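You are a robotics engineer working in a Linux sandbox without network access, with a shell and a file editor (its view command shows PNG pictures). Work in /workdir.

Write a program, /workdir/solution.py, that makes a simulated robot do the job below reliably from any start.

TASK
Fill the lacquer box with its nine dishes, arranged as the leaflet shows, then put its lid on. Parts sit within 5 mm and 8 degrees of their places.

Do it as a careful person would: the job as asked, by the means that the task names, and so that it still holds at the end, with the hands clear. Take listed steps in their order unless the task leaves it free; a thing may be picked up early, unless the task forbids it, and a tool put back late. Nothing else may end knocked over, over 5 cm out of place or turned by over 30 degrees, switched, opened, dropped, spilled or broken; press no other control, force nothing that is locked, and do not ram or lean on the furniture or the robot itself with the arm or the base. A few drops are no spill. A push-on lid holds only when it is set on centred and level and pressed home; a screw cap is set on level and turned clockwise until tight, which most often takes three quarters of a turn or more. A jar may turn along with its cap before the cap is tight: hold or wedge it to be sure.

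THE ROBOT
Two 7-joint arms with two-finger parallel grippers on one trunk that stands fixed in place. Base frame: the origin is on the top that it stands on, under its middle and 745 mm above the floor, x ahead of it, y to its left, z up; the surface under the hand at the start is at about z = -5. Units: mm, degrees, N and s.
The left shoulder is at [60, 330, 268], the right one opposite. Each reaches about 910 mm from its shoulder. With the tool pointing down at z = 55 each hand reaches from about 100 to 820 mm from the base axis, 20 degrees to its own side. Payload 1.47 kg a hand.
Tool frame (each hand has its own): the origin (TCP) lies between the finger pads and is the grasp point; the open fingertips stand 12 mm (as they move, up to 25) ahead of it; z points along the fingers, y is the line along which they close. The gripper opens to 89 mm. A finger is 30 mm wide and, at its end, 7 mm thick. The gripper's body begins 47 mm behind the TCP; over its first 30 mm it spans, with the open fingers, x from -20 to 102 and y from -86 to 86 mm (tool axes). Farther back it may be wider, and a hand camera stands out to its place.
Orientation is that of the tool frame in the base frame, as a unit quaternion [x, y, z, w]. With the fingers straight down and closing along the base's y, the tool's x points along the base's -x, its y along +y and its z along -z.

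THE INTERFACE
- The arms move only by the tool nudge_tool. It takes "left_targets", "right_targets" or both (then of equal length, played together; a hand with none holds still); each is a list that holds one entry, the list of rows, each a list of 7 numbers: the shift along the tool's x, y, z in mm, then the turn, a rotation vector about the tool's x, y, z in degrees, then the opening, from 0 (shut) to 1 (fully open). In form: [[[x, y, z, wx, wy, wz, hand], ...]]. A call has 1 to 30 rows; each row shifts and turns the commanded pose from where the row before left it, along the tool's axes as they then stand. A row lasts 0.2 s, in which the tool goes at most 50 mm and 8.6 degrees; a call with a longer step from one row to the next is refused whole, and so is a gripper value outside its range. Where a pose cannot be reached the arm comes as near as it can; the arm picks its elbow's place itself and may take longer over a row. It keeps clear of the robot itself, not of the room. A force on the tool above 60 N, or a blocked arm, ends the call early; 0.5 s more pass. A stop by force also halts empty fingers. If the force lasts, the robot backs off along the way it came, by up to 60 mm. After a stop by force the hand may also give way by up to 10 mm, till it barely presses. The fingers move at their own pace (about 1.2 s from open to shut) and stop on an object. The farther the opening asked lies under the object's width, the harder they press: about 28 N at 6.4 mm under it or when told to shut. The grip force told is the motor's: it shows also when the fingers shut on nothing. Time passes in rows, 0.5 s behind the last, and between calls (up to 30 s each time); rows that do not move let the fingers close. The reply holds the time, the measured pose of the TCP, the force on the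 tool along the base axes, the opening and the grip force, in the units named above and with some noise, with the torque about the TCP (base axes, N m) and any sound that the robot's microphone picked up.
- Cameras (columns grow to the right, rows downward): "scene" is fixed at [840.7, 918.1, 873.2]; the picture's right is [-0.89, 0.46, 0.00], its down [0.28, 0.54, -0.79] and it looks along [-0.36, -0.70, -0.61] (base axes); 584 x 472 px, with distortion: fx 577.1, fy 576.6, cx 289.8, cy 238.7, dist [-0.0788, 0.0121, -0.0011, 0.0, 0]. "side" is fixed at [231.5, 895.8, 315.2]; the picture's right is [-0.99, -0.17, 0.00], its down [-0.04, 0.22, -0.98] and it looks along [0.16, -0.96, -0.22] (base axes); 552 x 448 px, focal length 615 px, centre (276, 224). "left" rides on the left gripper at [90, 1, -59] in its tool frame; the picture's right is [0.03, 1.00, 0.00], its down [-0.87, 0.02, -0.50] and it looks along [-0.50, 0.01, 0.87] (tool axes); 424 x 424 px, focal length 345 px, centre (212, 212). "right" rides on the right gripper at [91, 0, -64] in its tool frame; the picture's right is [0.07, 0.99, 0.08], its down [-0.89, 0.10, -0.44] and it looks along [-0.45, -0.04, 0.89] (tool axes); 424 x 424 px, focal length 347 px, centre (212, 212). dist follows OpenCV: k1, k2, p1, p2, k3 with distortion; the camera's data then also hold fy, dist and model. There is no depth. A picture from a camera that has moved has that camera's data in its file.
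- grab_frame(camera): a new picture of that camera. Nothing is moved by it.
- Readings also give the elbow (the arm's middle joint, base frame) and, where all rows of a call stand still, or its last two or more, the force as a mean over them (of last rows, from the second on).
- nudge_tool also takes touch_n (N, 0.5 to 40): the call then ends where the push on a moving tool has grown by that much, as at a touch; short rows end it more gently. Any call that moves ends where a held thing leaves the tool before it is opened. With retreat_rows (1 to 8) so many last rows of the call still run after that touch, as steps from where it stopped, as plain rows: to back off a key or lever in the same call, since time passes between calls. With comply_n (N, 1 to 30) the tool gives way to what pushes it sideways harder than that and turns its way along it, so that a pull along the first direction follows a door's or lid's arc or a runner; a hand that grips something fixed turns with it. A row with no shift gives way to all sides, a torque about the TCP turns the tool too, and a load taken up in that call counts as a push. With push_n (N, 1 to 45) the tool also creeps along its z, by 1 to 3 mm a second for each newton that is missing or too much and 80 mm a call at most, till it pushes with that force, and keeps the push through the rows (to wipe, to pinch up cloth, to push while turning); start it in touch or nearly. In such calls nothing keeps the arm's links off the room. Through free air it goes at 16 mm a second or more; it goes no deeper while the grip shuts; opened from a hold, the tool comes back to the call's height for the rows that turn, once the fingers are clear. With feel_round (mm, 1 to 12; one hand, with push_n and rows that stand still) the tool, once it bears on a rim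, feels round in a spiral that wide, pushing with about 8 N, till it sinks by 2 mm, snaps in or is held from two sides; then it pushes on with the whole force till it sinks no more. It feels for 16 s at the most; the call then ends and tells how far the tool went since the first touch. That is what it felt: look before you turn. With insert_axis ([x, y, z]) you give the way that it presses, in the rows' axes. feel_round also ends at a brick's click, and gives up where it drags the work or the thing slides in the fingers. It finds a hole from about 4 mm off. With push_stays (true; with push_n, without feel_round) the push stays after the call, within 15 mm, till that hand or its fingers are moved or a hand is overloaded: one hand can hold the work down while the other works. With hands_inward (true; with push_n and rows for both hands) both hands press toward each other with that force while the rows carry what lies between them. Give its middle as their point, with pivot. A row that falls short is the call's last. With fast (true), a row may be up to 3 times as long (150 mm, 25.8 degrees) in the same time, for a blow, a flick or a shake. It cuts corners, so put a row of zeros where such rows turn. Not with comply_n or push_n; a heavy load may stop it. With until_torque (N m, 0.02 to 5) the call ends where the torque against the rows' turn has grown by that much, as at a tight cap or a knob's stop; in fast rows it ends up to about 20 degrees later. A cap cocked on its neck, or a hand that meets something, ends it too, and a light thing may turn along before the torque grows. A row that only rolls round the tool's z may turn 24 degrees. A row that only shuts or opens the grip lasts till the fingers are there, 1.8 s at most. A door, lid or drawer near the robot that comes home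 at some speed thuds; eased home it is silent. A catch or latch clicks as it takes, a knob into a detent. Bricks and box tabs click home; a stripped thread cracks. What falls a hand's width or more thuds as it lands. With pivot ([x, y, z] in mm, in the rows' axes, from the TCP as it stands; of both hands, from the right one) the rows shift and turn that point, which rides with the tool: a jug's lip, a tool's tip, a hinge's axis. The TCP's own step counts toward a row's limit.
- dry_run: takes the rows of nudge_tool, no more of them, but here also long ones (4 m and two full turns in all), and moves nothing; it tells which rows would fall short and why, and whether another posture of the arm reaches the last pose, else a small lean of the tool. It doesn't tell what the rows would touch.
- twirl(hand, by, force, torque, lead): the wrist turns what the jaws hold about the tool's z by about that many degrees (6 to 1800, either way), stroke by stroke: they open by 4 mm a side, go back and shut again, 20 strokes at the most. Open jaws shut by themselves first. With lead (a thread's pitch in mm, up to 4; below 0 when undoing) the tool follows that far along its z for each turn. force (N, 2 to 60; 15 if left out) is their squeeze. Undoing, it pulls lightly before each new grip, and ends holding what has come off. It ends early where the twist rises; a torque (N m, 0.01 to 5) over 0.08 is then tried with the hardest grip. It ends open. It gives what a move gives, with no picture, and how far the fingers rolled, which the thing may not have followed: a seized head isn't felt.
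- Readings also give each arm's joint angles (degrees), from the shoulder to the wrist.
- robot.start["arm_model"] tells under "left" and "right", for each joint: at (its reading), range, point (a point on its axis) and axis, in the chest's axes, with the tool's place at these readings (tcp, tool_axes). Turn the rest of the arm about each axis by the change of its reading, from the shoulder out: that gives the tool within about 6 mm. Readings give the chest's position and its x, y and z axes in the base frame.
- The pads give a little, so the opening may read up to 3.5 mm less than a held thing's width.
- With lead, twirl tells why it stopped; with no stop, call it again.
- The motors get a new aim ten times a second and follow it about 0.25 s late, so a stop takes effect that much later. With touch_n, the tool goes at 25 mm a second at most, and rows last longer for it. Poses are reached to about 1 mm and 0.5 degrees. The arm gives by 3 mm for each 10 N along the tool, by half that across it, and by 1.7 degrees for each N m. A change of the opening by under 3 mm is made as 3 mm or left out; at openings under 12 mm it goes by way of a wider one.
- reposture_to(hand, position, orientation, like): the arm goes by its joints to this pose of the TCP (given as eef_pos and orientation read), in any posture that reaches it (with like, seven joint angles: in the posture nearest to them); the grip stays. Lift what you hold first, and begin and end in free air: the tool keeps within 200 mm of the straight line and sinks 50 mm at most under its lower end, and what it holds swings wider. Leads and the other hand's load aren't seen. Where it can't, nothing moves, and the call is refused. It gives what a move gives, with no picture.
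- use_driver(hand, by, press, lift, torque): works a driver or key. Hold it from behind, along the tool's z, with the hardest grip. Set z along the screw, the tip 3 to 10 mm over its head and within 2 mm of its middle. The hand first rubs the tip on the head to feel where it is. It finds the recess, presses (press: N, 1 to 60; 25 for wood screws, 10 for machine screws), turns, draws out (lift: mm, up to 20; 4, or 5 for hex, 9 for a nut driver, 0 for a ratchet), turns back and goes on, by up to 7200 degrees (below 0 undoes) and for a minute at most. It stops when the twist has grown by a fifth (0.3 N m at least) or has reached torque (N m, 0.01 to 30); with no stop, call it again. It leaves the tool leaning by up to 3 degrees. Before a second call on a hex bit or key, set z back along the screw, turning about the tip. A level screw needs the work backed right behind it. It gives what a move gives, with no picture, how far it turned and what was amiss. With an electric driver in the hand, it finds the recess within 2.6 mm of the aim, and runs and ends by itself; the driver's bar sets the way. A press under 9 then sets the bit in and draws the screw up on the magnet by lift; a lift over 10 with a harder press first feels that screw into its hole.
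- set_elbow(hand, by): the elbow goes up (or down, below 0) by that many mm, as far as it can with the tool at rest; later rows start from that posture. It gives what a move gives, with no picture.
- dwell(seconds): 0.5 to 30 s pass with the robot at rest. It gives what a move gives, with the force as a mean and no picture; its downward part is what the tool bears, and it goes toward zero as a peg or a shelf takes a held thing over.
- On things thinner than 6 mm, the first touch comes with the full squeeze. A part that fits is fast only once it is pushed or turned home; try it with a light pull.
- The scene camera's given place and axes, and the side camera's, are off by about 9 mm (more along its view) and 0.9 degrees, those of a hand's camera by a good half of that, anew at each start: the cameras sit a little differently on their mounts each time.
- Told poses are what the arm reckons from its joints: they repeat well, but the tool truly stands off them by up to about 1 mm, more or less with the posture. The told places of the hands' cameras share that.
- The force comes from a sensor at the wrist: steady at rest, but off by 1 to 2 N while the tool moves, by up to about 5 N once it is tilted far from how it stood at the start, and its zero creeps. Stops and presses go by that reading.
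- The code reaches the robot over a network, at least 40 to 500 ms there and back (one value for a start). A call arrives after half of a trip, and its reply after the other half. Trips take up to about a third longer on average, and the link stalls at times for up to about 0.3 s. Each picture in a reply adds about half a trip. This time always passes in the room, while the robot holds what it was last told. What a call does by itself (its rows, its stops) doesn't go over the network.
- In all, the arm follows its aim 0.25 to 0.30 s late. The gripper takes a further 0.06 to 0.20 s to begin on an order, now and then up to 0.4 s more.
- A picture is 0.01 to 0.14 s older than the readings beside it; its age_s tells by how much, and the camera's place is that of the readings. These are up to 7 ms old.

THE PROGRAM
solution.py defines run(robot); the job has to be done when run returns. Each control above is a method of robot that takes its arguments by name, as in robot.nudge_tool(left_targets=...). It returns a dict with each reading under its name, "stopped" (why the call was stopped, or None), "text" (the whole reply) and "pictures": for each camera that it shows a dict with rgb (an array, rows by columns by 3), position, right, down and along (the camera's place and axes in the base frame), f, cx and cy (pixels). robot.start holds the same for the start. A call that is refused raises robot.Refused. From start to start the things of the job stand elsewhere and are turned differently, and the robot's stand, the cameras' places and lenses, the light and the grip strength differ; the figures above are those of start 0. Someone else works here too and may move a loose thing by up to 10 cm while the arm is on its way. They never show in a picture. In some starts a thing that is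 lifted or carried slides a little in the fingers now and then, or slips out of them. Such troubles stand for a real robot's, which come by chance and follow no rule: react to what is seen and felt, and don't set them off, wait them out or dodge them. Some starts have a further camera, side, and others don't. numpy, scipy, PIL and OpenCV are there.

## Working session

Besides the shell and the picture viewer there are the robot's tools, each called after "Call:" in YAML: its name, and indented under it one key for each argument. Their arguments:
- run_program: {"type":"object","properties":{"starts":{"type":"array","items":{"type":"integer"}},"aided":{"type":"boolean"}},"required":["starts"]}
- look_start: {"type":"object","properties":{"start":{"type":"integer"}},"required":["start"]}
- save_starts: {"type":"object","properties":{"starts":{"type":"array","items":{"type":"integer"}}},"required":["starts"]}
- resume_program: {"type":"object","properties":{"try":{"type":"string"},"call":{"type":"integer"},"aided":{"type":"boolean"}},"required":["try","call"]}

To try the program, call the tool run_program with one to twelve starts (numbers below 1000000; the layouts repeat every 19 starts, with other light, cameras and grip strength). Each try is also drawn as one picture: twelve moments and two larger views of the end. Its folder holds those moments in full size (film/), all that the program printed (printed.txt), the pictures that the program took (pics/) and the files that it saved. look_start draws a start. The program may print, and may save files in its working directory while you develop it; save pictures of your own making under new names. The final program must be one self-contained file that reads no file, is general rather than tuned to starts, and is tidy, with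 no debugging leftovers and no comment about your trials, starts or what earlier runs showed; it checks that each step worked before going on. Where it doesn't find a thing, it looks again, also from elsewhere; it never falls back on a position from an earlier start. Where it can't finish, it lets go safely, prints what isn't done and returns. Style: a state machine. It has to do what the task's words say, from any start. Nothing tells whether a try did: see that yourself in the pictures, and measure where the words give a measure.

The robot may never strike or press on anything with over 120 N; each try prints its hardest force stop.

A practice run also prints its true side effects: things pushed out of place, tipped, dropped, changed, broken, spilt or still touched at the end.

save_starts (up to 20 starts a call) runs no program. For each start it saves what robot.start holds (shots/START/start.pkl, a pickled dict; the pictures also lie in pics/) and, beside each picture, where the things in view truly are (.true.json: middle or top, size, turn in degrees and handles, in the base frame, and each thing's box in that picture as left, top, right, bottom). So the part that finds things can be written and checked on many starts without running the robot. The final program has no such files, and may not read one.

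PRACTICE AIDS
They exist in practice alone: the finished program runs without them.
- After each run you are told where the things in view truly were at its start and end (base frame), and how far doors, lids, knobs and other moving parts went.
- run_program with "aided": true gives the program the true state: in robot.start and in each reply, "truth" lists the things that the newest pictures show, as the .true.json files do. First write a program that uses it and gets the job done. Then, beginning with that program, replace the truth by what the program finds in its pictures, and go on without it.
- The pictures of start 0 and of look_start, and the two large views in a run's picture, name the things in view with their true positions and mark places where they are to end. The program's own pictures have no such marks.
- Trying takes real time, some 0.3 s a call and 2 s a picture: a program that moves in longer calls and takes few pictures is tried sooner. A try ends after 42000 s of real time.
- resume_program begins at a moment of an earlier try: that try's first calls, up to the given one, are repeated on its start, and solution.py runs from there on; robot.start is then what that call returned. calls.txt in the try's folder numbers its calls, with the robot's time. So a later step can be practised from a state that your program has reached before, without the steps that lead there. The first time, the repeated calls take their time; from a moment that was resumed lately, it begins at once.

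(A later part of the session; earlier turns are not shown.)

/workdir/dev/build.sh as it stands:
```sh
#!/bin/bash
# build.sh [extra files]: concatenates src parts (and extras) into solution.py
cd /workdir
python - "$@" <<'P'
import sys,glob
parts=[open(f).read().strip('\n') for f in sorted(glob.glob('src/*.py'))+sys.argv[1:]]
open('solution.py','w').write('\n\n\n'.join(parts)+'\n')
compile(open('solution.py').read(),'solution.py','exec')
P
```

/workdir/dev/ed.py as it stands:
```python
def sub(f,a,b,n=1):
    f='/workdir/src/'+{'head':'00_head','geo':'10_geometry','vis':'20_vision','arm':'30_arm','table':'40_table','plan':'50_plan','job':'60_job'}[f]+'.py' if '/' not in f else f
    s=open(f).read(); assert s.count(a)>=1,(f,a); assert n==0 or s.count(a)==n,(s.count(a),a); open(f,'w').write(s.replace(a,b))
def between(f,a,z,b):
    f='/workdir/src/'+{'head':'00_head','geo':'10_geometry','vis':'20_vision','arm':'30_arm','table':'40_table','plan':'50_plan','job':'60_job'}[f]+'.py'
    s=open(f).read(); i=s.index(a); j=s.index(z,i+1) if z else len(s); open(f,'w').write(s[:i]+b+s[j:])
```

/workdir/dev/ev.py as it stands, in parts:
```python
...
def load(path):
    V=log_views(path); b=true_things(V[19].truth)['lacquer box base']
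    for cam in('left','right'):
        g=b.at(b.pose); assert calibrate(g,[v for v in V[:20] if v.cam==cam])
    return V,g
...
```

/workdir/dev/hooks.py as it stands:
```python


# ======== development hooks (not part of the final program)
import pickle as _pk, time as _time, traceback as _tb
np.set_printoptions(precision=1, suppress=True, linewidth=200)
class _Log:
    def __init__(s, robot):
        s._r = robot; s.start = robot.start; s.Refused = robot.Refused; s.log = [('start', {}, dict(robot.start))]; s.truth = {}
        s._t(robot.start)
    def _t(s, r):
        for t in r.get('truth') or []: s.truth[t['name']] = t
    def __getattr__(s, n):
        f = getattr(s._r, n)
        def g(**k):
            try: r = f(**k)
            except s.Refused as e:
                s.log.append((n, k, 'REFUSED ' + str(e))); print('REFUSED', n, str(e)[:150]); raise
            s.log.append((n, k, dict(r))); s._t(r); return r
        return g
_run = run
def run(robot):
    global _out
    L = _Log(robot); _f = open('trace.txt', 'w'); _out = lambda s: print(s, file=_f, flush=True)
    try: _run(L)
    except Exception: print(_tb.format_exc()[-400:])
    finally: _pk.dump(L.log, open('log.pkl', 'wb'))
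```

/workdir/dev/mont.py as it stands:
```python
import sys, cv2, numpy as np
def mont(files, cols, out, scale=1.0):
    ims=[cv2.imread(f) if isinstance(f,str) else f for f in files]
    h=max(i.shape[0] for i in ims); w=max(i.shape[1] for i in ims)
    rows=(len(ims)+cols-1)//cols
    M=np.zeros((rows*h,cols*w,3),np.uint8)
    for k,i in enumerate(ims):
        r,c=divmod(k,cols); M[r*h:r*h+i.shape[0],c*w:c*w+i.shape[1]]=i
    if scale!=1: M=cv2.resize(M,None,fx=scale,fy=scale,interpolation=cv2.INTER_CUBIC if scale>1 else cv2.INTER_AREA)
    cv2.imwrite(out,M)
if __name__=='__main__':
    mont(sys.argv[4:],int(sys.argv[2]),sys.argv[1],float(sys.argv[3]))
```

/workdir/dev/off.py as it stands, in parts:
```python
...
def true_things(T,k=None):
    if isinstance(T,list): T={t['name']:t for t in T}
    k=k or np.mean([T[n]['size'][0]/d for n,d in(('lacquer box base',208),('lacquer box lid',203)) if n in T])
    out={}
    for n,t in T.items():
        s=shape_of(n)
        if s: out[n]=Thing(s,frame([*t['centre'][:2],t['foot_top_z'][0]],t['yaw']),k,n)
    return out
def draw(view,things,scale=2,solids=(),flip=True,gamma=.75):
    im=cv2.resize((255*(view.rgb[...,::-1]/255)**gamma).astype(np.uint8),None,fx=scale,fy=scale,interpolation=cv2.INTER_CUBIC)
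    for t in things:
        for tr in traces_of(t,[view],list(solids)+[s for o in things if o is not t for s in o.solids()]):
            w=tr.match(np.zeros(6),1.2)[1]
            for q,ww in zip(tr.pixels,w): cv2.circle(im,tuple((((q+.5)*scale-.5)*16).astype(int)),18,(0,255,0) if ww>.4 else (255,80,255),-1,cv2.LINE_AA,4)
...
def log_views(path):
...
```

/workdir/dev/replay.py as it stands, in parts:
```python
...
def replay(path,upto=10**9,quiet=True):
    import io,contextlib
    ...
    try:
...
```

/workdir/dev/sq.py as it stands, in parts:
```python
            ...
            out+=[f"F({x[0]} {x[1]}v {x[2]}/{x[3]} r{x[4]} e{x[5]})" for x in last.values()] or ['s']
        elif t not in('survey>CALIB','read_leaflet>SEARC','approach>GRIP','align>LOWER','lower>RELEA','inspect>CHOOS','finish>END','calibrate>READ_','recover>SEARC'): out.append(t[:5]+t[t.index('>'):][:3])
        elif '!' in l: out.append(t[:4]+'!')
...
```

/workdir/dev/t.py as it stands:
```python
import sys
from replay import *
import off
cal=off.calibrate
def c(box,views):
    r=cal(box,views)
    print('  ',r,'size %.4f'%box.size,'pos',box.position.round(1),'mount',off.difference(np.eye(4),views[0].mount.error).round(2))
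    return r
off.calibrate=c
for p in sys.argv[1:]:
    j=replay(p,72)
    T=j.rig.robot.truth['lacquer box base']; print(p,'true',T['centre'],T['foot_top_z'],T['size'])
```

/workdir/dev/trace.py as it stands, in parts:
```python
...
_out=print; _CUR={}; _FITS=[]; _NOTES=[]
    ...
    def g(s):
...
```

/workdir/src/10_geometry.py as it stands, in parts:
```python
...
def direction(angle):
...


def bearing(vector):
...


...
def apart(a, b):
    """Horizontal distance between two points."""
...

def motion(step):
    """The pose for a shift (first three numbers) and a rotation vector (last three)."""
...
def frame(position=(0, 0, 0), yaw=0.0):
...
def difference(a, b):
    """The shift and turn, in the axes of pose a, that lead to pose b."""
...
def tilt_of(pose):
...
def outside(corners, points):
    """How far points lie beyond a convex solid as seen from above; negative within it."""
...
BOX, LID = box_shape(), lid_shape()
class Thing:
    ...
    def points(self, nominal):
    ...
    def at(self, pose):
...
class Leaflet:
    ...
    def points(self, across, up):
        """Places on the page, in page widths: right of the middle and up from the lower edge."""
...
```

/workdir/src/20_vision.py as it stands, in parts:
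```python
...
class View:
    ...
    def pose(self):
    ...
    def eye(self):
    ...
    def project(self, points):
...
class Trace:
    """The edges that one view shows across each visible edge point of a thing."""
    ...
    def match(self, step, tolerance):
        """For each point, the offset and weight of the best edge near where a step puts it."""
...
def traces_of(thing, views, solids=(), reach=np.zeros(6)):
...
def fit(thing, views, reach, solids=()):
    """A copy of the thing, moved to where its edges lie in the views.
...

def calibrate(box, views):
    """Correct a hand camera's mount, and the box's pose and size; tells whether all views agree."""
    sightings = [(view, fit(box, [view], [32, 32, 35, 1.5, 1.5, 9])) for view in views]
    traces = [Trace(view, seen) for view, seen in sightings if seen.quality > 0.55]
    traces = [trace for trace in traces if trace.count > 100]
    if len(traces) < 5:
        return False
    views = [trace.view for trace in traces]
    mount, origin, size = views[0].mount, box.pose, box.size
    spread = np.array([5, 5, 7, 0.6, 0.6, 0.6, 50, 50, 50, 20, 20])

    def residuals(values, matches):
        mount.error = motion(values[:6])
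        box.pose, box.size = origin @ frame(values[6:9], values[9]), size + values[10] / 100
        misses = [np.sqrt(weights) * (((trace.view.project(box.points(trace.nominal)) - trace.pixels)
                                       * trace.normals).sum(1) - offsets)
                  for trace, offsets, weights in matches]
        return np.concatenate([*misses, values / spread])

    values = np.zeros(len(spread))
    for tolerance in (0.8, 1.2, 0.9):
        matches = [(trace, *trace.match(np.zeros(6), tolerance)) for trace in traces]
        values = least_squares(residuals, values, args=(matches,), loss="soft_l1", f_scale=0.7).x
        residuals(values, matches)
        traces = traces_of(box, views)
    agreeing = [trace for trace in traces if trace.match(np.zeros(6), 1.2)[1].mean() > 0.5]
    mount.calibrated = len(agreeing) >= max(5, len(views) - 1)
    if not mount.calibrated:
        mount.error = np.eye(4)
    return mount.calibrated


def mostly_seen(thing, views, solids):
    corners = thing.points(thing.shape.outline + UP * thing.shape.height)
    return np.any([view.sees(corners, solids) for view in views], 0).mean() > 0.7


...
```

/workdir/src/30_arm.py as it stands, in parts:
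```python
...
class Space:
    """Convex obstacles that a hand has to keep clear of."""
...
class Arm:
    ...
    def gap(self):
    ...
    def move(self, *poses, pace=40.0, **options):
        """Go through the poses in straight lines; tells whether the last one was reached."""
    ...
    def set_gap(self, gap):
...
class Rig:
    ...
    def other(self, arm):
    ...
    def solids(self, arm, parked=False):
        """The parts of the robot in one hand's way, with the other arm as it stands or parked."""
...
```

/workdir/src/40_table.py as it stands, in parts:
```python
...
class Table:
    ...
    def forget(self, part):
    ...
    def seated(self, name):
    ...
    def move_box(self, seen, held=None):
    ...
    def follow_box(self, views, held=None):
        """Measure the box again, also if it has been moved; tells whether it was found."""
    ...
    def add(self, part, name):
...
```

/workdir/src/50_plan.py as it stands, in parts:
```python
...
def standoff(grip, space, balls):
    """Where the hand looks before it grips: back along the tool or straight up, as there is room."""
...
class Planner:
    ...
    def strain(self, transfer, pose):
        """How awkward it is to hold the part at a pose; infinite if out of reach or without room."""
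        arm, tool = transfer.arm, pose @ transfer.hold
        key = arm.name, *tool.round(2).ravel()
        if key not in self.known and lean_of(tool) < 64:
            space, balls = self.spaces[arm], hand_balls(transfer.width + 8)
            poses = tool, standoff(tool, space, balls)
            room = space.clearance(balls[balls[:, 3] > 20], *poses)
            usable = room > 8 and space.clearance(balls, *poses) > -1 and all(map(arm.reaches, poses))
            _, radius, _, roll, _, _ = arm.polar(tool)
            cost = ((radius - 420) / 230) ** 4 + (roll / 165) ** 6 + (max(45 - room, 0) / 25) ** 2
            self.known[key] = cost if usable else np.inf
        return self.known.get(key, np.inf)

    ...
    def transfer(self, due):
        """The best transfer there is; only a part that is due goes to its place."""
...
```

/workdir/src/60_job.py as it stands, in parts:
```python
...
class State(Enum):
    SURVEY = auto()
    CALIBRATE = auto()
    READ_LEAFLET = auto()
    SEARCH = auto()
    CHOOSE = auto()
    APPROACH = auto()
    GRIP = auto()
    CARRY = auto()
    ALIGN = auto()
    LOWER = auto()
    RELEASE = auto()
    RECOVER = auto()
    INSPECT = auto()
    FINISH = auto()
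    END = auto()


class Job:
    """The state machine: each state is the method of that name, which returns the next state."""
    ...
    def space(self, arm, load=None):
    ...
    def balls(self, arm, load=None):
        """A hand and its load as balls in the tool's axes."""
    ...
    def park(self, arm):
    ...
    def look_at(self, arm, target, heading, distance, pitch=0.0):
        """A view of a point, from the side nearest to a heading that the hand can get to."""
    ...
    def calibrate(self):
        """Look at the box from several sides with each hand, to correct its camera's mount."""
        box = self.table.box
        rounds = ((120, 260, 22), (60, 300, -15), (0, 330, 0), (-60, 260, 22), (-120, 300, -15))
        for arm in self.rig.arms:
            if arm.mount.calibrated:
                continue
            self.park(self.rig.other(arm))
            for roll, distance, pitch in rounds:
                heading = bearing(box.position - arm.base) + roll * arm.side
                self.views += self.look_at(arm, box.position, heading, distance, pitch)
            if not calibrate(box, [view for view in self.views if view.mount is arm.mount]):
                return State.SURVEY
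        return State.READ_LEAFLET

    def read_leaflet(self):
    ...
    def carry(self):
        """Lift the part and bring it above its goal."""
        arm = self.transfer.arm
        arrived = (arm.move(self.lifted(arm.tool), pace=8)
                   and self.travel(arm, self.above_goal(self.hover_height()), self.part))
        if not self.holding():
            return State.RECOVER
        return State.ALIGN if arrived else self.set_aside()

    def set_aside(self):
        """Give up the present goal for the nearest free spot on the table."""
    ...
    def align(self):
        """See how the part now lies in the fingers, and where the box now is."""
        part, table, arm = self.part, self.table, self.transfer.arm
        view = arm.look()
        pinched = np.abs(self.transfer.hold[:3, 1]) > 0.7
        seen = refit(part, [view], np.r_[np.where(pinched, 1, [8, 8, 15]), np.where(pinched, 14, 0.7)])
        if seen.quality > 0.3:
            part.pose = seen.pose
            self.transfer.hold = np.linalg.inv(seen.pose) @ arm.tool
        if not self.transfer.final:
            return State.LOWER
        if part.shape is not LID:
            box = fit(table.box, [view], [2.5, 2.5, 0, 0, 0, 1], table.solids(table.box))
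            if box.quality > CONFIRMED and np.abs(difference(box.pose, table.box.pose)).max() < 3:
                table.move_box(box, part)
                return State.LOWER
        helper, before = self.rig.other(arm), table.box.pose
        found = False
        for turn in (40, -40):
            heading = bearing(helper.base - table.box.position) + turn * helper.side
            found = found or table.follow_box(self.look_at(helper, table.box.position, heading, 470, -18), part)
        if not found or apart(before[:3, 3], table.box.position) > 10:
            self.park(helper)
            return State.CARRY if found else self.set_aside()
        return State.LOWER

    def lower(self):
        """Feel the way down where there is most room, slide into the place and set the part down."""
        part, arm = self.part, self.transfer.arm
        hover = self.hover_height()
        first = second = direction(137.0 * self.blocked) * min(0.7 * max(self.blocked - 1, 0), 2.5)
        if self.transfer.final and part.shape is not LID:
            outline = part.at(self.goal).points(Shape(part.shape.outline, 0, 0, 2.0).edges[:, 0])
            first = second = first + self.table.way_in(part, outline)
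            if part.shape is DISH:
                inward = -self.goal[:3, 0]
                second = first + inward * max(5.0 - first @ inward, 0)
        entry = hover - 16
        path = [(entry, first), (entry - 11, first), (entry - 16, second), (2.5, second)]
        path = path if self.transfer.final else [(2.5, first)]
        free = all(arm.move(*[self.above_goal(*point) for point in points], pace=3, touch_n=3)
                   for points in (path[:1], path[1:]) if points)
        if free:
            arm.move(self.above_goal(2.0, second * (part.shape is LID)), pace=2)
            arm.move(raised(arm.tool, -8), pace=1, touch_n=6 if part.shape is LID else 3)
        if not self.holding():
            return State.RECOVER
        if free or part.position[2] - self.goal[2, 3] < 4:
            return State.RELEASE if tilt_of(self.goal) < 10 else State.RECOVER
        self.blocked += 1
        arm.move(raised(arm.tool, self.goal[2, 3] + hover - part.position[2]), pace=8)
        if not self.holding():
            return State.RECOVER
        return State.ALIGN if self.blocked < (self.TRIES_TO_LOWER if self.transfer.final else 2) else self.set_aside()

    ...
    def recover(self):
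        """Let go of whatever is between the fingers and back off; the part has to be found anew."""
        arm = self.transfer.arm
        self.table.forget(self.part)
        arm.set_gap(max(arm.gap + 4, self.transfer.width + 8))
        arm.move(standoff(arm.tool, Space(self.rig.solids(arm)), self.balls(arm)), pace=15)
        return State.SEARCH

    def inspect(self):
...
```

```bash
cd /workdir/dev; sed -i "s/.round(2))$/.round(2),file=sys.stderr)/" t.py; OMP_NUM_THREADS=1 python -u t.py 022_start89 022_start68 022_start74 022_start72 022_start75 022_start84 2>&1 | cut -c1-170
```

```text
   True size 0.9817 pos [402.9 -22.7  -5.3] mount [ 1.24  0.1   5.62  0.33  0.2  -0.36]
   True size 0.9950 pos [402.6 -22.5  -4.3] mount [ 1.36  2.6  -6.16  0.02 -0.37 -0.22]
replay ended 73 dry_run
022_start89 true [402.0, -23.0, 7.0] [-4.0, 17.0] [208.0, 208.0, 21.0]
   True size 1.0245 pos [ 345.9 -110.5   -4.7] mount [ 5.65  3.6   3.57 -0.55  0.56  0.62]
   True size 1.0250 pos [ 346.5 -111.1   -4.7] mount [ 2.13  1.    0.92  0.   -0.01  0.07]
replay ended 73 nudge_tool
022_start68 true [346.0, -111.0, 6.0] [-4.0, 17.0] [214.0, 214.0, 22.0]
   True size 0.9848 pos [464.4  84.1  -8. ] mount [ 5.35 -2.85 -4.1   0.09  0.19 -0.24]
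   True size 0.9827 pos [464.   83.8  -8.3] mount [ 0.51 -1.24 -8.73  0.19 -0.38  0.39]
replay ended 73 nudge_tool
022_start74 true [464.0, 84.0, 2.0] [-8.0, 13.0] [206.0, 206.0, 21.0]
   True size 1.0490 pos [317.1 120.5  -7. ] mount [ 1.13  3.56  5.82 -0.18  0.84 -0.33]
   True size 1.0506 pos [316.3 120.2  -7.3] mount [-4.82 -8.72 -1.1   0.04  0.22 -0.07]
replay ended 73 reposture_to
022_start72 true [317.0, 121.0, 4.0] [-7.0, 15.0] [219.0, 219.0, 22.0]
   True size 0.9543 pos [ 431.1 -124.1   -0.4] mount [-0.25  1.69 -6.12 -0.05 -0.2   0.26]
   True size 0.9548 pos [ 430.9 -124.1    0. ] mount [ 2.44 -4.69 -0.35 -0.5   0.13 -0.19]
replay ended 73 dry_run
022_start75 true [431.0, -124.0, 10.0] [0.0, 20.0] [199.0, 199.0, 20.0]
   True size 0.9545 pos [361.7 -61.1  -9.4] mount [ 2.87  5.69 -4.02  0.42 -0.18  0.01]
   True size 0.9546 pos [361.3 -60.7  -9.3] mount [ 3.27 -1.55  7.09 -0.08 -0.36  0.03]
replay ended 73 dry_run
022_start84 true [362.0, -60.0, 1.0] [-9.0, 11.0] [199.0, 199.0, 20.0]
```

```bash
cd /workdir/dev; sed -n 40,60p off.py; cat > t.py <<'E'
import sys
from replay import *
import off
cal=off.calibrate; K=[]
def c(box,views):
    print('start size',box.size,file=sys.stderr)
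    r=cal(box,views); K.append((box.at(box.pose),views))
    return r
off.calibrate=c
j=replay('022_start89',70)
box,views=K[0]
ims=[draw(v,[box],2) for v in views[-5:]]
print([round(t.match(np.zeros(6),1.2)[1].mean(),2) for t in traces_of(box,views)])
cv2.imwrite('/workdir/view/cal89.png',np.hstack([ims[0],ims[2]]))
for k in (0.9817,0.995,1.0,1.02):
    b=K[1][0].at(K[1][0].pose); b.size=k; views[0].mount.error=np.eye(4); views[0].mount.calibrated=False
    print(k,cal(b,views),b.size,b.position,difference(np.eye(4),views[0].mount.error),np.array([t.match(np.zeros(6),1.2)[1].mean() for t in traces_of(b,views)]))
E
OMP_NUM_THREADS=1 python -u t.py 2>&1 | cut -c1-230
```

```text
        for t in r.get('truth') or []: T[t['name']]=t
        if 'left_eef_pos' in r: rig.readings=r
        if n=='grab_frame' and k['camera'] in('left','right'):
            c=k['camera']; rig.robot.pic=r['pictures'][c]; a=rig.arms[c=='right']; v=a.look(); v.i=i; v.cam=c; v.truth=dict(T); v.tool=a.tool; v.gap=a.gap; V.append(v)
    return V
def calibrated(path):
    """survey views with calibrated mounts, true things"""
    if isinstance(path,int): V=old_survey(path); T=truth(path); C=V
    else: V=log_views(path); T=V[19].truth; C=V[10:20]
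    TT=true_things(T); b=TT['lacquer box base']; out=[]
    for cam in('left','right'):
        g=b.at(b.pose); S=[(v,fit(g,[v],[25,25,25,1.5,1.5,3])) for v in C if v.cam==cam]
        S=[(v,f) for v,f in S if f.quality>.5 and traces_of(f,[v])[0].count>100]
        if S: q=calibrate(g,S); out.append((cam,len(S),round(float(q),2),difference(b.pose,g.pose)[[0,1,2,5]],round(float(g.size-b.size),3)))
    return V,T,TT,out
def true_leaflet(T):
    t=T['lacquer box leaflet']; yaw=t['yaw']+90; p=np.array(t['centre'])-direction(yaw)*t['size'][1]/2; p[2]=t['foot_top_z'][0]
    return Leaflet(frame(p,yaw),t['size'][0])
start size 1.0
start size 0.9817079714389003
replay ended 71 nudge_tool
[np.float64(0.77), np.float64(0.92), np.float64(0.83), np.float64(0.83), np.float64(0.84), np.float64(0.74), np.float64(0.79), np.float64(0.79), np.float64(0.62), np.float64(0.8)]
0.9817 True 0.9817253270681218 [402.89 -22.71  -5.3 ] [ 1.2   0.1   5.59  0.33  0.2  -0.36] [0.78 0.92 0.83 0.83 0.84 0.74 0.8  0.79 0.61 0.8 ]
0.995 True 0.981727979208493 [402.89 -22.71  -5.31] [ 1.2   0.08  5.61  0.33  0.2  -0.36] [0.78 0.92 0.83 0.83 0.84 0.74 0.8  0.79 0.62 0.8 ]
1.0 True 0.9817104972857257 [402.9  -22.71  -5.32] [ 1.23  0.09  5.62  0.33  0.2  -0.36] [0.77 0.92 0.83 0.83 0.84 0.74 0.79 0.79 0.62 0.8 ]
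1.02 True 0.9817288695038752 [402.89 -22.71  -5.31] [ 1.2   0.08  5.61  0.33  0.2  -0.36] [0.78 0.92 0.83 0.83 0.84 0.74 0.8  0.79 0.62 0.8 ]
```

View /workdir/view/cal89.png

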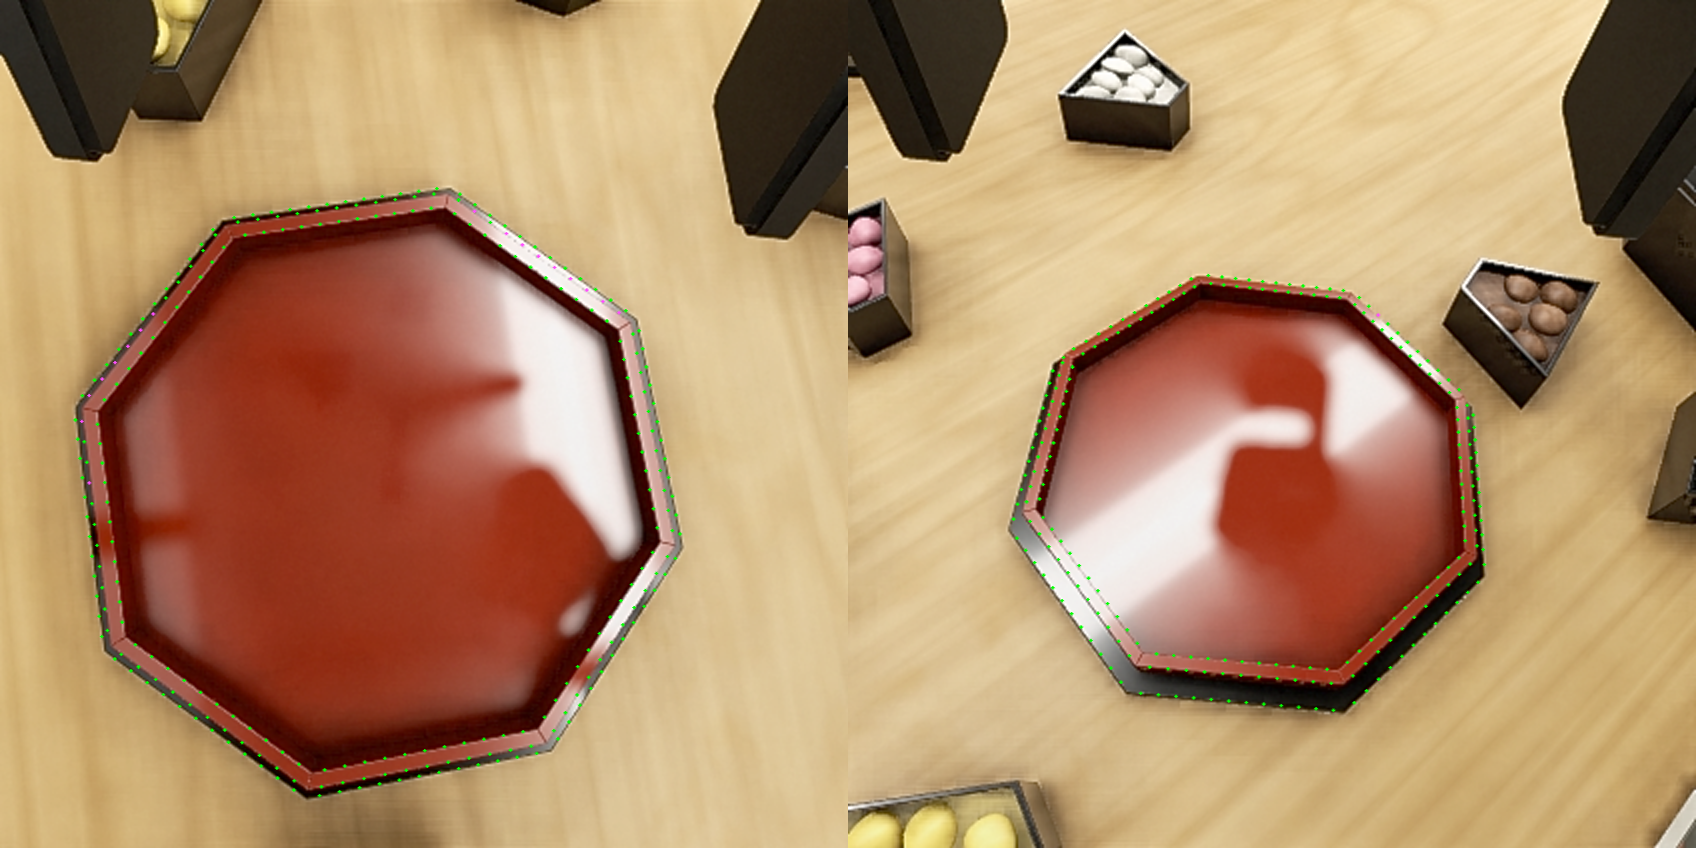

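```bash
cd /workdir/dev; cat > t.py <<'E'
import pickle,numpy as np,glob,re
np.set_printoptions(precision=2,suppress=True,linewidth=170)
for tr in sorted(glob.glob('/workdir/runs/0[12]*/trace.txt')):
    lines=open(tr).read().split('\n'); L=None; part=''
    for k,l in enumerate(lines):
        if '==' in l: part=l.split('== ')[1][:22]
        if 'lower>ALIGN' in l:
            L=L or pickle.load(open(tr.replace('trace.txt','log.pkl'),'rb'))
            i=int(l.split()[0])-1; n,kw,r=L[i]; h='left' if 'left_targets' in kw else 'right'
            j=i+1; r0=L[j][2]
            F=np.array(r[h+'_contact_force'])-r0[h+'_contact_force']; M=np.array(r[h+'_wrist_torque'])-r0[h+'_wrist_torque']
            T={}
            for x in L[:i+4]:
                if not isinstance(x[2],str):
                    for t in x[2].get('truth') or []: T[t['name']]=t
            off=np.array(T['lacquer box lid']['centre'])-T['lacquer box base']['centre'] if 'lid' in part else ''
            print(tr.split('/')[3],i,part,F,M,'contact',(np.array([-M[1],M[0]])/max(F[2],.3)*1000).round(),off)
E
python t.py | tail -32
```

```text
021_start74 487 walnut dish ('right',  [-0.2 -0.1  1. ] [-0.02  0.01  0.  ] contact [-10. -20.] 
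021_start74 495 walnut dish ('right',  [ 0.1  0.3 -1.3] [0.03 0.02 0.  ] contact [-67. 100.] 
021_start74 498 walnut dish ('right',  [-0.1  0.1  0.8] [-0.02 -0.02  0.  ] contact [ 25. -25.] 
021_start74 501 walnut dish ('right',  [-0.1 -0.3  0.3] [ 0.   -0.01  0.  ] contact [33.  0.] 
021_start74 504 walnut dish ('right',  [0.  0.  0.2] [-0.01 -0.01  0.  ] contact [ 33. -33.] 
021_start74 507 walnut dish ('right',  [ 0.  -0.1 -1.7] [0.04 0.02 0.  ] contact [-67. 133.] 
021_start74 510 walnut dish ('right',  [ 0.   0.6 -1.2] [0.03 0.01 0.01] contact [-33. 100.] 
021_start74 518 walnut dish ('right',  [-0.2 -0.3  0.8] [ 0.01 -0.02 -0.01] contact [25. 12.] 
021_start74 521 walnut dish ('right',  [0.7 0.3 1.3] [-0.04 -0.01  0.02] contact [  8. -31.] 
021_start74 524 walnut dish ('right',  [-0.2  0.2  1.4] [-0.05 -0.02  0.  ] contact [ 14. -36.] 
021_start74 527 walnut dish ('right',  [-0.5  0.6  1.1] [-0.05 -0.03 -0.02] contact [ 27. -45.] 
021_start74 530 walnut dish ('right',  [-0.1  0.5  1.2] [-0.04 -0.02  0.01] contact [ 17. -33.] 
021_start74 533 walnut dish ('right',  [0.  0.7 1. ] [-0.05 -0.03  0.01] contact [ 30. -50.] 
021_start74 541 walnut dish ('right',  [ 0.   0.  -0.6] [0.01 0.01 0.  ] contact [-33.  33.] 
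021_start74 544 walnut dish ('right',  [-0.2 -0.2  1. ] [ 0.   -0.02 -0.01] contact [20.  0.] 
021_start74 547 walnut dish ('right',  [ 0.4  0.5 -1.6] [0.04 0.02 0.01] contact [-67. 133.] 
021_start74 550 walnut dish ('right',  [ 0.2 -0.1 -0.9] [0.03 0.01 0.01] contact [-33. 100.] 
021_start74 553 walnut dish ('right',  [-0.3 -0.4 -1. ] [ 0.    0.   -0.01] contact [-0.  0.] 
021_start74 556 walnut dish ('right',  [-0.1  0.5 -1.5] [0.02 0.   0.01] contact [-0. 67.] 
021_start74 564 walnut dish ('right',  [-0.1  0.4  1.1] [-0.03  0.    0.01] contact [ -0. -27.] 
021_start74 567 walnut dish ('right',  [-0.2 -0.6  1.4] [ 0.   -0.01  0.01] contact [7. 0.] 
021_start74 570 walnut dish ('right',  [0.  0.6 1.1] [-0.02 -0.04  0.01] contact [ 36. -18.] 
021_start74 573 walnut dish ('right',  [-0.1  0.4  1.1] [ 0.01 -0.05  0.01] contact [45.  9.] 
021_start74 576 walnut dish ('right',  [-0.1  0.5  1. ] [-0.05  0.    0.  ] contact [ -0. -50.] 
021_start74 579 walnut dish ('right',  [0.1 0.3 1.5] [-0.06  0.03  0.  ] contact [-20. -40.] 
022_start68 492 jujube dish ('left', 0 [-0.4  0.4  1. ] [ 0.05 -0.01  0.02] contact [10. 50.] 
022_start89 440 lid ('left', 135, 90,  [0.6 0.3 0.3] [-0.05  0.11  0.01] contact [-367. -167.] [  2.  -2. 107.]
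022_start89 446 lid ('left', 135, 90,  [-0.7  0.6  0.1] [-0.03  0.04 -0.04] contact [-133. -100.] [  3.  -2. 108.]
022_start89 452 lid ('left', 135, 90,  [ 0.4  0.  -0.5] [0.01 0.06 0.  ] contact [-200.   33.] [  2.  -2. 107.]
022_start89 458 lid ('left', 135, 90,  [ 0.3 -0.4  0. ] [0.01 0.14 0.01] contact [-467.   33.] [  4.  -2. 107.]
022_start89 464 lid ('left', 135, 90,  [0.1 0.2 0.2] [-0.03  0.01  0.01] contact [ -33. -100.] [  2.  -2. 107.]
022_start89 470 lid ('left', 135, 90,  [-0.1  0.1  0.9] [-0.05  0.13  0.  ] contact [-144.  -56.] [  4.  -2. 107.]
```

```bash
cd /workdir/dev; cat ed.py; cat > e1.py <<'E'
from ed import *
between('vis','def calibrate(box, views):','def mostly_seen(','''def calibrate(box, views):
    """Correct the cameras' mounts and the box's pose and size; tells whether the views agree."""
    sightings = [(view, fit(box, [view], [32, 32, 35, 1.5, 1.5, 9])) for view in views]
    traces = [Trace(view, seen) for view, seen in sightings if seen.quality > 0.55]
    traces = [trace for trace in traces if trace.count > 100]
    mounts = list(dict.fromkeys(view.mount for view in views))
    views, origin, size = [trace.view for trace in traces], box.pose, box.size
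    spread = np.array([50, 50, 50, 20, 20] + [5, 5, 7, 0.6, 0.6, 0.6] * len(mounts))

    def residuals(values, matches):
        box.pose, box.size = origin @ frame(values[:3], values[3]), size + values[4] / 100
        for mount, error in zip(mounts, values[5:].reshape(-1, 6)):
            mount.error = motion(error)
        misses = [values / spread]
        for trace, offsets, weights in matches:
            shifts = trace.view.project(box.points(trace.nominal)) - trace.pixels
            misses.append(np.sqrt(weights) * ((shifts * trace.normals).sum(1) - offsets))
        return np.concatenate(misses)

    values = np.zeros(len(spread))
    for tolerance in (0.8, 1.2, 0.9):
        matches = [(trace, *trace.match(np.zeros(6), tolerance)) for trace in traces]
        values = least_squares(residuals, values, args=(matches,), loss="soft_l1", f_scale=0.7).x
        residuals(values, matches)
        traces = traces_of(box, views)
    agreeing = Counter(trace.view.mount for trace in traces
                       if trace.match(np.zeros(6), 1.2)[1].mean() > 0.5)
    agreed = agreeing.total() >= len(views) - 2 and all(agreeing[mount] > 3 for mount in mounts)
    for mount in mounts:
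        mount.calibrated, mount.error = agreed, mount.error if agreed else np.eye(4)
    return agreed


''')
sub('job','''            if arm.mount.calibrated:
                continue
''','')
sub('job','''            if not calibrate(box, [view for view in self.views if view.mount is arm.mount]):
                return State.SURVEY
        return State.READ_LEAFLET
''','''        return State.READ_LEAFLET if calibrate(box, self.views) else State.SURVEY
''')
E
python e1.py; cat > caltest.py <<'E'
import sys
from off import *
seen=set()
for p in sorted(glob.glob('/workdir/runs/0[12]*/log.pkl'),reverse=True)[int(sys.argv[1])::2]:
    name=p.split('/')[3]; n=name.split('start')[1]
    if n in seen or name<'016' or name[:3]=='021': continue
    seen.add(n)
    try: last=int([l for l in open(p.replace('log.pkl','trace.txt')) if 'calibrate>READ' in l][0].split()[0])
    except Exception: continue
    V=[v for v in log_views(name) if v.i<=last]
    if len(V)>22: continue
    b=true_things(V[-1].truth)['lacquer box base']; g=b.at(b.pose@frame([5,-6,4],3)); g.size=round(b.size/0.04)*0.04
    t=time.process_time(); r=calibrate(g,V); d=difference(b.pose,g.pose)
    print(name,len(V),r,'dsize %.4f'%(g.size-b.size),d[[0,1,2,5]],'%.1fs'%(time.process_time()-t),flush=True)
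E
export OMP_NUM_THREADS=1; python caltest.py 0 > /tmp/c0 2>&1 & python caltest.py 1 > /tmp/c1 2>&1; wait; cat /tmp/c0 /tmp/c1 | cut -c1-100
```

```text
def sub(f,a,b,n=1):
    f='/workdir/src/'+{'head':'00_head','geo':'10_geometry','vis':'20_vision','arm':'30_arm','table':'40_table','plan':'50_plan','job':'60_job'}[f]+'.py' if '/' not in f else f
    s=open(f).read(); assert s.count(a)>=1,(f,a); assert n==0 or s.count(a)==n,(s.count(a),a); open(f,'w').write(s.replace(a,b))
def between(f,a,z,b):
    f='/workdir/src/'+{'head':'00_head','geo':'10_geometry','vis':'20_vision','arm':'30_arm','table':'40_table','plan':'50_plan','job':'60_job'}[f]+'.py'
    s=open(f).read(); i=s.index(a); j=s.index(z,i+1) if z else len(s); open(f,'w').write(s[:i]+b+s[j:])
022_start89 20 True dsize -0.0121 [-0.39  0.67 -0.63  0.52] 2.0s
022_start75 20 True dsize -0.0015 [-0.1   0.05 -0.22 -0.53] 1.9s
022_start72 20 True dsize -0.0041 [ 0.64  0.33 -0.16 -0.01] 1.9s
020_start73 20 True dsize -0.0046 [-0.07  0.65  0.02  0.4 ] 1.8s
020_start71 20 True dsize -0.0039 [ 0.03 -0.8  -0.06 -0.44] 1.8s
020_start68 16 True dsize -0.0041 [-0.08 -0.46 -0.74 -0.39] 1.5s
020_start66 20 True dsize -0.0040 [-0.75 -0.31  0.24  0.09] 1.8s
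020_start63 20 True dsize -0.0024 [ 0.65  0.51 -0.41  0.22] 1.9s
020_start58 20 True dsize -0.0028 [-0.45 -0.17 -0.09 -0.1 ] 1.9s
019_start53 20 True dsize -0.0072 [ 0.38  0.04 -0.35  0.01] 2.0s
019_start50 20 True dsize -0.0076 [-0.14  1.02 -0.83  0.41] 1.8s
019_start48 20 True dsize -0.0022 [0.08 0.67 1.03 0.16] 1.9s
018_start46 20 True dsize -0.0034 [ 0.38 -0.93 -0.72 -0.27] 1.8s
016_start41 20 True dsize -0.0051 [ 0.19 -0.2  -0.11 -0.26] 1.9s
022_start84 20 True dsize -0.0025 [ 0.54 -0.85 -0.41 -0.39] 2.0s
022_start74 20 True dsize -0.0062 [ 0.16 -0.16 -0.13 -0.1 ] 1.8s
022_start68 20 True dsize -0.0033 [-0.26 -0.14 -0.83 -0.29] 1.9s
020_start72 16 True dsize -0.0010 [ 0.87  0.25 -0.18  0.17] 1.6s
020_start69 20 True dsize -0.0070 [ 0.83  0.6  -0.15  0.34] 1.8s
020_start67 20 True dsize -0.0043 [-0.03  0.51 -0.71  0.38] 1.8s
020_start65 20 True dsize -0.0036 [-0.04 -0.21 -0.57 -0.29] 1.9s
020_start62 20 True dsize -0.0046 [ 0.2   0.33 -0.81  0.31] 1.7s
020_start57 20 True dsize -0.0058 [-0.47 -0.58 -0.23 -0.63] 1.8s
019_start52 20 True dsize -0.0078 [ 0.05 -0.22  0.29 -0.33] 1.9s
019_start49 20 True dsize -0.0028 [ 0.15 -0.29 -1.05 -0.42] 1.9s
019_start47 20 True dsize -0.0050 [-0.19 -0.53 -0.7   0.23] 2.0s
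017_start46 20 True dsize -0.0034 [ 0.4  -0.89 -0.82 -0.28] 1.8s
016_start45 20 True dsize -0.0042 [ 0.68 -0.25 -0.74  0.14] 2.0s
016_start21 20 True dsize -0.0055 [-0.25  0.45 -0.18  0.08] 1.8s
```

```bash
cd /workdir/dev; cat > e1.py <<'E'
from ed import *
sub('job','''        helper, before = self.rig.other(arm), table.box.pose
        found = False
        for turn in (40, -40):
            heading = bearing(helper.base - table.box.position) + turn * helper.side
            found = found or table.follow_box(self.look_at(helper, table.box.position, heading, 470, -18), part)
        if not found or apart(before[:3, 3], table.box.position) > 10:
            self.park(helper)
            return State.CARRY if found else self.set_aside()
        return State.LOWER
''','''        return State.FIND_BOX

    def find_box(self):
        """Have the free hand look for the box, which the load hides or which has been moved."""
        table, helper = self.table, self.rig.other(self.transfer.arm)
        before = table.box.at(table.box.pose)
        for turn in (40, -40):
            heading = bearing(helper.base - before.position) + turn * helper.side
            views = self.look_at(helper, before.position, heading, 470, -18)
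            if table.follow_box(views, self.part):
                break
        else:
            self.park(helper)
            return State.SET_ASIDE
        if np.abs(difference(before.pose, table.box.pose)).max() > 3:
            self.park(helper)
            return State.CARRY
        if self.blocked < 2:
            # The earlier measurement was made from closer up and is the better one.
            table.move_box(before, self.part)
        return State.LOWER
''')
sub('job','''    ALIGN = auto()
''','''    SET_ASIDE = auto()
    ALIGN = auto()
    FIND_BOX = auto()
''')
sub('job','self.set_aside()','State.SET_ASIDE',0)
sub('job','''        first = second = direction(137.0 * self.blocked) * min(0.7 * max(self.blocked - 1, 0), 2.5)
''','''        stride = 2.5 if part.shape is LID else 0.7
        first = second = direction(137.0 * self.blocked) * np.clip(stride * (self.blocked - 1), 0, 2.5)
''')
sub('job','''        self.table.forget(self.part)
        arm.set_gap(max(arm.gap + 4, self.transfer.width + 8))
        arm.move(standoff(arm.tool, Space(self.rig.solids(arm)), self.balls(arm)), pace=15)
''','''        arm.set_gap(max(arm.gap + 4, self.transfer.width + 8))
        arm.move(standoff(arm.tool, self.space(arm, self.part), self.balls(arm)), pace=15)
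        self.table.forget(self.part)
''')
sub('plan','''            self.known[key] = cost if usable else np.inf
''','''            if tilt_of(pose) > 10 and difference(*poses)[2] > -60:
                cost += 2  # Fingers that leave sideways would tip a leaning part over.
            self.known[key] = cost if usable else np.inf
''')
E
python e1.py; cat > exp7.py <<'E'
# practice only: make the program believe the box stands elsewhere, as if it had been moved
_carry=Job.carry; _G=set(); _R={}
def _c(s):
    rng=_R.setdefault('r',np.random.default_rng(int(s.table.box.size*1e5)))
    k=list(s.table.places).index(s.part.name)
    if s.transfer.final and s.part.name not in _G and k in (0,3,7,9):
        _G.add(s.part.name); b=s.table.box
        for _ in range(20):
            d=direction(rng.uniform(0,360))*rng.uniform(30,100); g=b.at(frame(d)@b.pose@frame(yaw=rng.uniform(-15,15)))
            if min(outside(c,g.position) for c in s.table.fixtures+s.table.leaflet.solids())>130 and all(s.table.gap(p,g)>10 for p in s.table.parts.values() if p is not s.part and not s.table.seated(p.name)): break
        else: return _carry(s)
        s.table.move_box(g,s.part); _out(f'0 0s DROP boxmoved {d}')
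    return _carry(s)
Job.carry=_c
E
cd ..; dev/build.sh dev/trace.py dev/exp7.py dev/hooks.py; cd dev; OMP_NUM_THREADS=1 timeout 500 python plantest.py 2>&1 | cut -c1-140 | tail -22
```

```text
0 True ber:l20 wal:r-20
1 True pol:r30 pin:l-20
2 True pol:l-20 ses:l-20 apr:l-10C wal:l40C
3 True ses:l10 ber:l-30 ric:r-20
4 True juj:r-20
5 True pin:r-20
6 True apr:r-10
7 True gin:r-20 ber:r-10 ric:r10 juj:r-10
8 True apr:l-10 juj:l50
9 True ric:r-20
10 True 
11 True pol:r-20 gin:r-30
12 True pol:r-10
13 True 
14 True ses:l-20
15 True pin:l-10
16 True ric:r-20 pin:l-10
17 True ber:l10 juj:r-20
18 True ric:r-20
```

Call:
run_program:
  starts: [76,78,89]
  aided: true

```text
start 76: the program ran to its end; ended at 869 s after 434 calls; force stops 0; side effects: none; picture: runs/023_start76/film.png
truly, at the start (base frame, mm): lacquer box base middle [337.0, -26.0, 5.0], turned 89.0 degrees; jujube dish middle [424.0, -316.0, 11.0], turned -143.0 degrees; rice puff dish middle [287.0, 300.0, 11.0], turned 54.0 degrees; ginkgo nut dish middle [268.0, -454.0, 11.0], turned 146.0 degrees; dried apricot dish middle [533.0, 83.0, 11.0], turned -8.0 degrees; black sesame sweet dish middle [385.0, -445.0, 11.0], turned 151.0 degrees; pine pollen sweet dish middle [377.0, 123.0, 11.0], turned 71.0 degrees; berry sweet dish middle [144.0, 171.0, 11.0], turned -34.0 degrees; walnut dish middle [197.0, -267.0, 11.0], turned -73.0 degrees; pine nut cup middle [478.0, -182.0, 18.0], turned -113.0 degrees; lacquer box lid middle [546.0, 302.0, 34.0], turned -16.0 degrees; lacquer box leaflet middle [721.0, -132.0, 118.0], turned -98.0 degrees
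truly, at the end (base frame, mm): lacquer box base middle [337.0, -26.0, 5.0], turned 89.0 degrees; jujube dish middle [280.0, -25.0, 18.0], turned 179.0 degrees; rice puff dish middle [295.0, -68.0, 18.0], turned -136.0 degrees; ginkgo nut dish middle [337.0, -85.0, 18.0], turned -92.0 degrees; dried apricot dish middle [378.0, -69.0, 18.0], turned -47.0 degrees; black sesame sweet dish middle [396.0, -27.0, 18.0], turned -1.0 degrees; pine pollen sweet dish middle [380.0, 14.0, 18.0], turned 44.0 degrees; berry sweet dish middle [339.0, 33.0, 18.0], turned 89.0 degrees; walnut dish middle [297.0, 17.0, 18.0], turned 134.0 degrees; pine nut cup middle [337.0, -26.0, 26.0], turned -91.0 degrees; lacquer box lid middle [338.0, -27.0, 41.0], turned -47.0 degrees
The box is filled and its lid is on.

start 78: the program ran to its end; ended at 763 s after 453 calls; force stops 0; side effects: none; picture: runs/023_start78/film.png
truly, at the start (base frame, mm): lacquer box base middle [312.0, 219.0, 4.0], turned 102.0 degrees; jujube dish middle [245.0, 62.0, 9.0], turned 70.0 degrees; rice puff dish middle [205.0, -149.0, 9.0], turned 100.0 degrees; ginkgo nut dish middle [307.0, -38.0, 9.0], turned -97.0 degrees; dried apricot dish middle [120.0, 66.0, 9.0], turned 33.0 degrees; black sesame sweet dish middle [-13.0, 483.0, 9.0], turned -111.0 degrees; pine pollen sweet dish middle [114.0, 210.0, 9.0], turned -129.0 degrees; berry sweet dish middle [308.0, -154.0, 9.0], turned 74.0 degrees; walnut dish middle [187.0, 392.0, 9.0], turned -71.0 degrees; pine nut cup middle [346.0, 449.0, 17.0], turned -6.0 degrees; lacquer box lid middle [221.0, 681.0, 33.0], turned 39.0 degrees; lacquer box leaflet middle [536.0, 265.0, 136.0], turned -83.0 degrees
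truly, at the end (base frame, mm): lacquer box base middle [312.0, 219.0, 4.0], turned 102.0 degrees; jujube dish middle [232.0, 246.0, 48.0], turned 172.0 degrees; rice puff dish middle [281.0, 170.0, 17.0], turned -123.0 degrees; ginkgo nut dish middle [325.0, 162.0, 17.0], turned -78.0 degrees; dried apricot dish middle [362.0, 188.0, 17.0], turned -33.0 degrees; black sesame sweet dish middle [369.0, 232.0, 17.0], turned 12.0 degrees; pine pollen sweet dish middle [344.0, 268.0, 17.0], turned 57.0 degrees; berry sweet dish middle [301.0, 277.0, 17.0], turned 102.0 degrees; walnut dish middle [264.0, 253.0, 17.0], turned 147.0 degrees; pine nut cup middle [346.0, 449.0, 17.0], turned -6.0 degrees; lacquer box lid middle [221.0, 681.0, 33.0], turned 39.0 degrees
Found no way to put the jujube dish in its place.
Not in place: lid, pine nut cup, jujube dish

start 89: the program ran to its end; ended at 794 s after 426 calls; force stops 0; side effects: none; picture: runs/023_start89/film.png
truly, at the start (base frame, mm): lacquer box base middle [402.0, -23.0, 7.0], turned -92.0 degrees; jujube dish middle [518.0, -303.0, 12.0], turned 76.0 degrees; rice puff dish middle [179.0, 80.0, 12.0], turned -158.0 degrees; ginkgo nut dish middle [312.0, -422.0, 12.0], turned -55.0 degrees; dried apricot dish middle [405.0, -312.0, 12.0], turned 2.0 degrees; black sesame sweet dish middle [558.0, 146.0, 12.0], turned -161.0 degrees; pine pollen sweet dish middle [450.0, -201.0, 12.0], turned -102.0 degrees; berry sweet dish middle [207.0, -114.0, 12.0], turned 175.0 degrees; walnut dish middle [428.0, 131.0, 12.0], turned 14.0 degrees; pine nut cup middle [293.0, -221.0, 20.0], turned 15.0 degrees; lacquer box lid middle [506.0, 326.0, 37.0], turned 28.0 degrees; lacquer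 box leaflet middle [709.0, -26.0, 123.0], turned -91.0 degrees; shed crock middle [693.0, -557.0, 75.0], turned -132.0 degrees
truly, at the end (base frame, mm): lacquer box base middle [403.0, -22.0, 7.0], turned -92.0 degrees; jujube dish middle [344.0, -20.0, 20.0], turned 178.0 degrees; rice puff dish middle [361.0, -65.0, 20.0], turned -137.0 degrees; ginkgo nut dish middle [403.0, -83.0, 20.0], turned -92.0 degrees; dried apricot dish middle [446.0, -65.0, 20.0], turned -46.0 degrees; black sesame sweet dish middle [464.0, -23.0, 20.0], turned -2.0 degrees; pine pollen sweet dish middle [448.0, 19.0, 20.0], turned 43.0 degrees; berry sweet dish middle [406.0, 39.0, 20.0], turned 89.0 degrees; walnut dish middle [361.0, 22.0, 20.0], turned 133.0 degrees; pine nut cup middle [404.0, -22.0, 28.0], turned 44.0 degrees; lacquer box lid middle [404.0, -23.0, 44.0], turned -2.0 degrees
The box is filled and its lid is on.
```

```bash
cd /workdir/dev; grep -a -A3 "boxmoved" ../runs/023_start*/trace.txt | grep -a "boxmoved\|find_box" | sed 's/.*start//' | cut -c1-110; tail -32 ../runs/023_start78/trace.txt | cut -c1-200
```

```text
76/trace.txt:0 0s DROP boxmoved [-40.3  83.5   0. ]
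76/trace.txt-86 174s find_box>CARRY 0.06 0.06 0.51 0.75  
76/trace.txt:0 0s DROP boxmoved [-27.2 -28.7   0. ]
76/trace.txt-168 333s find_box>CARRY 0.18 0.22 0.46 0.69  
76/trace.txt:0 0s DROP boxmoved [-39.7  90.8   0. ]
76/trace.txt-325 645s find_box>SET_A 0.15 0.18 0.01 0.01  
76/trace.txt:0 0s DROP boxmoved [75.5 28.6  0. ]
76/trace.txt-408 812s find_box>CARRY 0.40 0.44 0.80 0.80  
78/trace.txt:0 0s DROP boxmoved [-29.9  33.7   0. ]
78/trace.txt-150 274s find_box>CARRY 0.10 0.11 0.44 0.72  
78/trace.txt:0 0s DROP boxmoved [-48.   -7.5   0. ]
78/trace.txt-269 470s find_box>SET_A 0.17 0.22 0.16 0.22  
78/trace.txt:0 0s DROP boxmoved [-24.2  38.5   0. ]
89/trace.txt:0 0s DROP boxmoved [-84.4  43.    0. ]
89/trace.txt-91 173s find_box>SET_A 0.00 0.00 0.00 0.00  
89/trace.txt:0 0s DROP boxmoved [-88.9  44.4   0. ]
89/trace.txt-191 353s find_box>SET_A 0.06 0.05 0.07 0.07  
89/trace.txt:0 0s DROP boxmoved [ 27.8 -82.3   0. ]
89/trace.txt-326 599s find_box>CARRY 0.00 0.00 0.33 0.36 0.54 0.84  
89/trace.txt:0 0s DROP boxmoved [15. 34.  0.]
89/trace.txt-384 709s find_box>SET_A 0.24 0.28 0.34 0.39  
425 714s carry>SET_A   !right short[ -0.1   0.2 -47.1  -0.   -0.   -0. ] at[ 73.6 602.1 136.    8.9  -0.3  -0.1]  1: the arm would meet the other arm; short b
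425 714s set_aside>CARRY   
426 715s carry>SET_A   !right short[ -0.1   0.3 -47.   -0.   -0.   -0. ] at[ 73.6 602.1 135.9   8.9  -0.3  -0.1]  1: the arm would meet the other arm; short b
426 715s set_aside>CARRY   
427 716s carry>SET_A   !right short[ -0.1   0.4 -47.   -0.   -0.   -0. ] at[ 73.6 602.1 135.9   8.9  -0.3  -0.1]  1: the arm would meet the other arm; short b
427 716s set_aside>CARRY   
428 716s carry>SET_A   !right short[ -0.1   0.3 -47.   -0.   -0.   -0. ] at[ 73.6 602.1 135.9   8.9  -0.3  -0.1]  1: the arm would meet the other arm; short b
428 716s set_aside>CARRY   
429 717s carry>SET_A   !right short[ -0.1   0.3 -47.   -0.   -0.   -0. ] at[ 73.6 602.1 135.9   8.9  -0.3  -0.1]  1: the arm would meet the other arm; short b
429 717s set_aside>CARRY   
430 718s carry>SET_A   !right short[ -0.1   0.3 -47.   -0.   -0.   -0. ] at[ 73.6 602.1 135.9   8.9  -0.3  -0.1]  1: the arm would meet the other arm; short b
430 718s set_aside>CARRY   
431 719s carry>SET_A   !right short[ -0.1   0.3 -47.   -0.   -0.   -0. ] at[ 73.6 602.1 135.9   8.9  -0.3  -0.1]  1: the arm would meet the other arm; short b
431 719s set_aside>CARRY   
432 720s carry>SET_A   !right short[ -0.1   0.2 -47.   -0.   -0.   -0. ] at[ 73.6 602.1 135.9   8.9  -0.3  -0.1]  1: the arm would meet the other arm; short b
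432 720s set_aside>CARRY   
433 721s carry>SET_A   !right short[ -0.1   0.3 -47.   -0.   -0.   -0. ] at[ 73.6 602.1 135.9   8.9  -0.3  -0.1]  1: the arm would meet the other arm; short b
433 721s set_aside>CARRY   
434 721s carry>SET_A   !right short[ -0.1   0.4 -47.   -0.   -0.   -0. ] at[ 73.6 602.1 135.9   8.9  -0.3  -0.1]  1: the arm would meet the other arm; short b
434 721s set_aside>CARRY   
435 722s carry>SET_A   !right short[ -0.1   0.3 -47.   -0.   -0.   -0. ] at[ 73.6 602.1 135.9   8.9  -0.3  -0.1]  1: the arm would meet the other arm; short b
435 722s set_aside>CARRY   
436 723s carry>SET_A   !right short[ -0.1   0.3 -47.   -0.   -0.   -0. ] at[ 73.6 602.1 135.9   8.9  -0.3  -0.1]  1: the arm would meet the other arm; short b
436 723s set_aside>CARRY   
437 724s carry>SET_A   !right short[ -0.1   0.2 -47.   -0.   -0.   -0. ] at[ 73.6 602.1 135.9   8.9  -0.3  -0.1]  1: the arm would meet the other arm; short b
437 724s set_aside>CARRY   
438 725s carry>SET_A   !right short[ -0.1   0.3 -47.   -0.   -0.   -0. ] at[ 73.6 602.1 135.9   8.9  -0.3  -0.1]  1: the arm would meet the other arm; short b
439 727s set_aside>RECOV   touch43.8
441 730s recover>SEARC   !right short[  0.5   0.4 -50.   -0.   -0.   -0. ] at[ 73.6 602.4 139.4   8.9  -0.3  -0.1]  2: the arm would meet the other arm; short b
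448 744s search>CHOOS  lid[218 681] pin[345 449] juj[231 246] !fallen juj 3v tilt0 true tilt0 r84 err2 cpu8
448 744s choose>FINIS   
453 763s finish>END   
```

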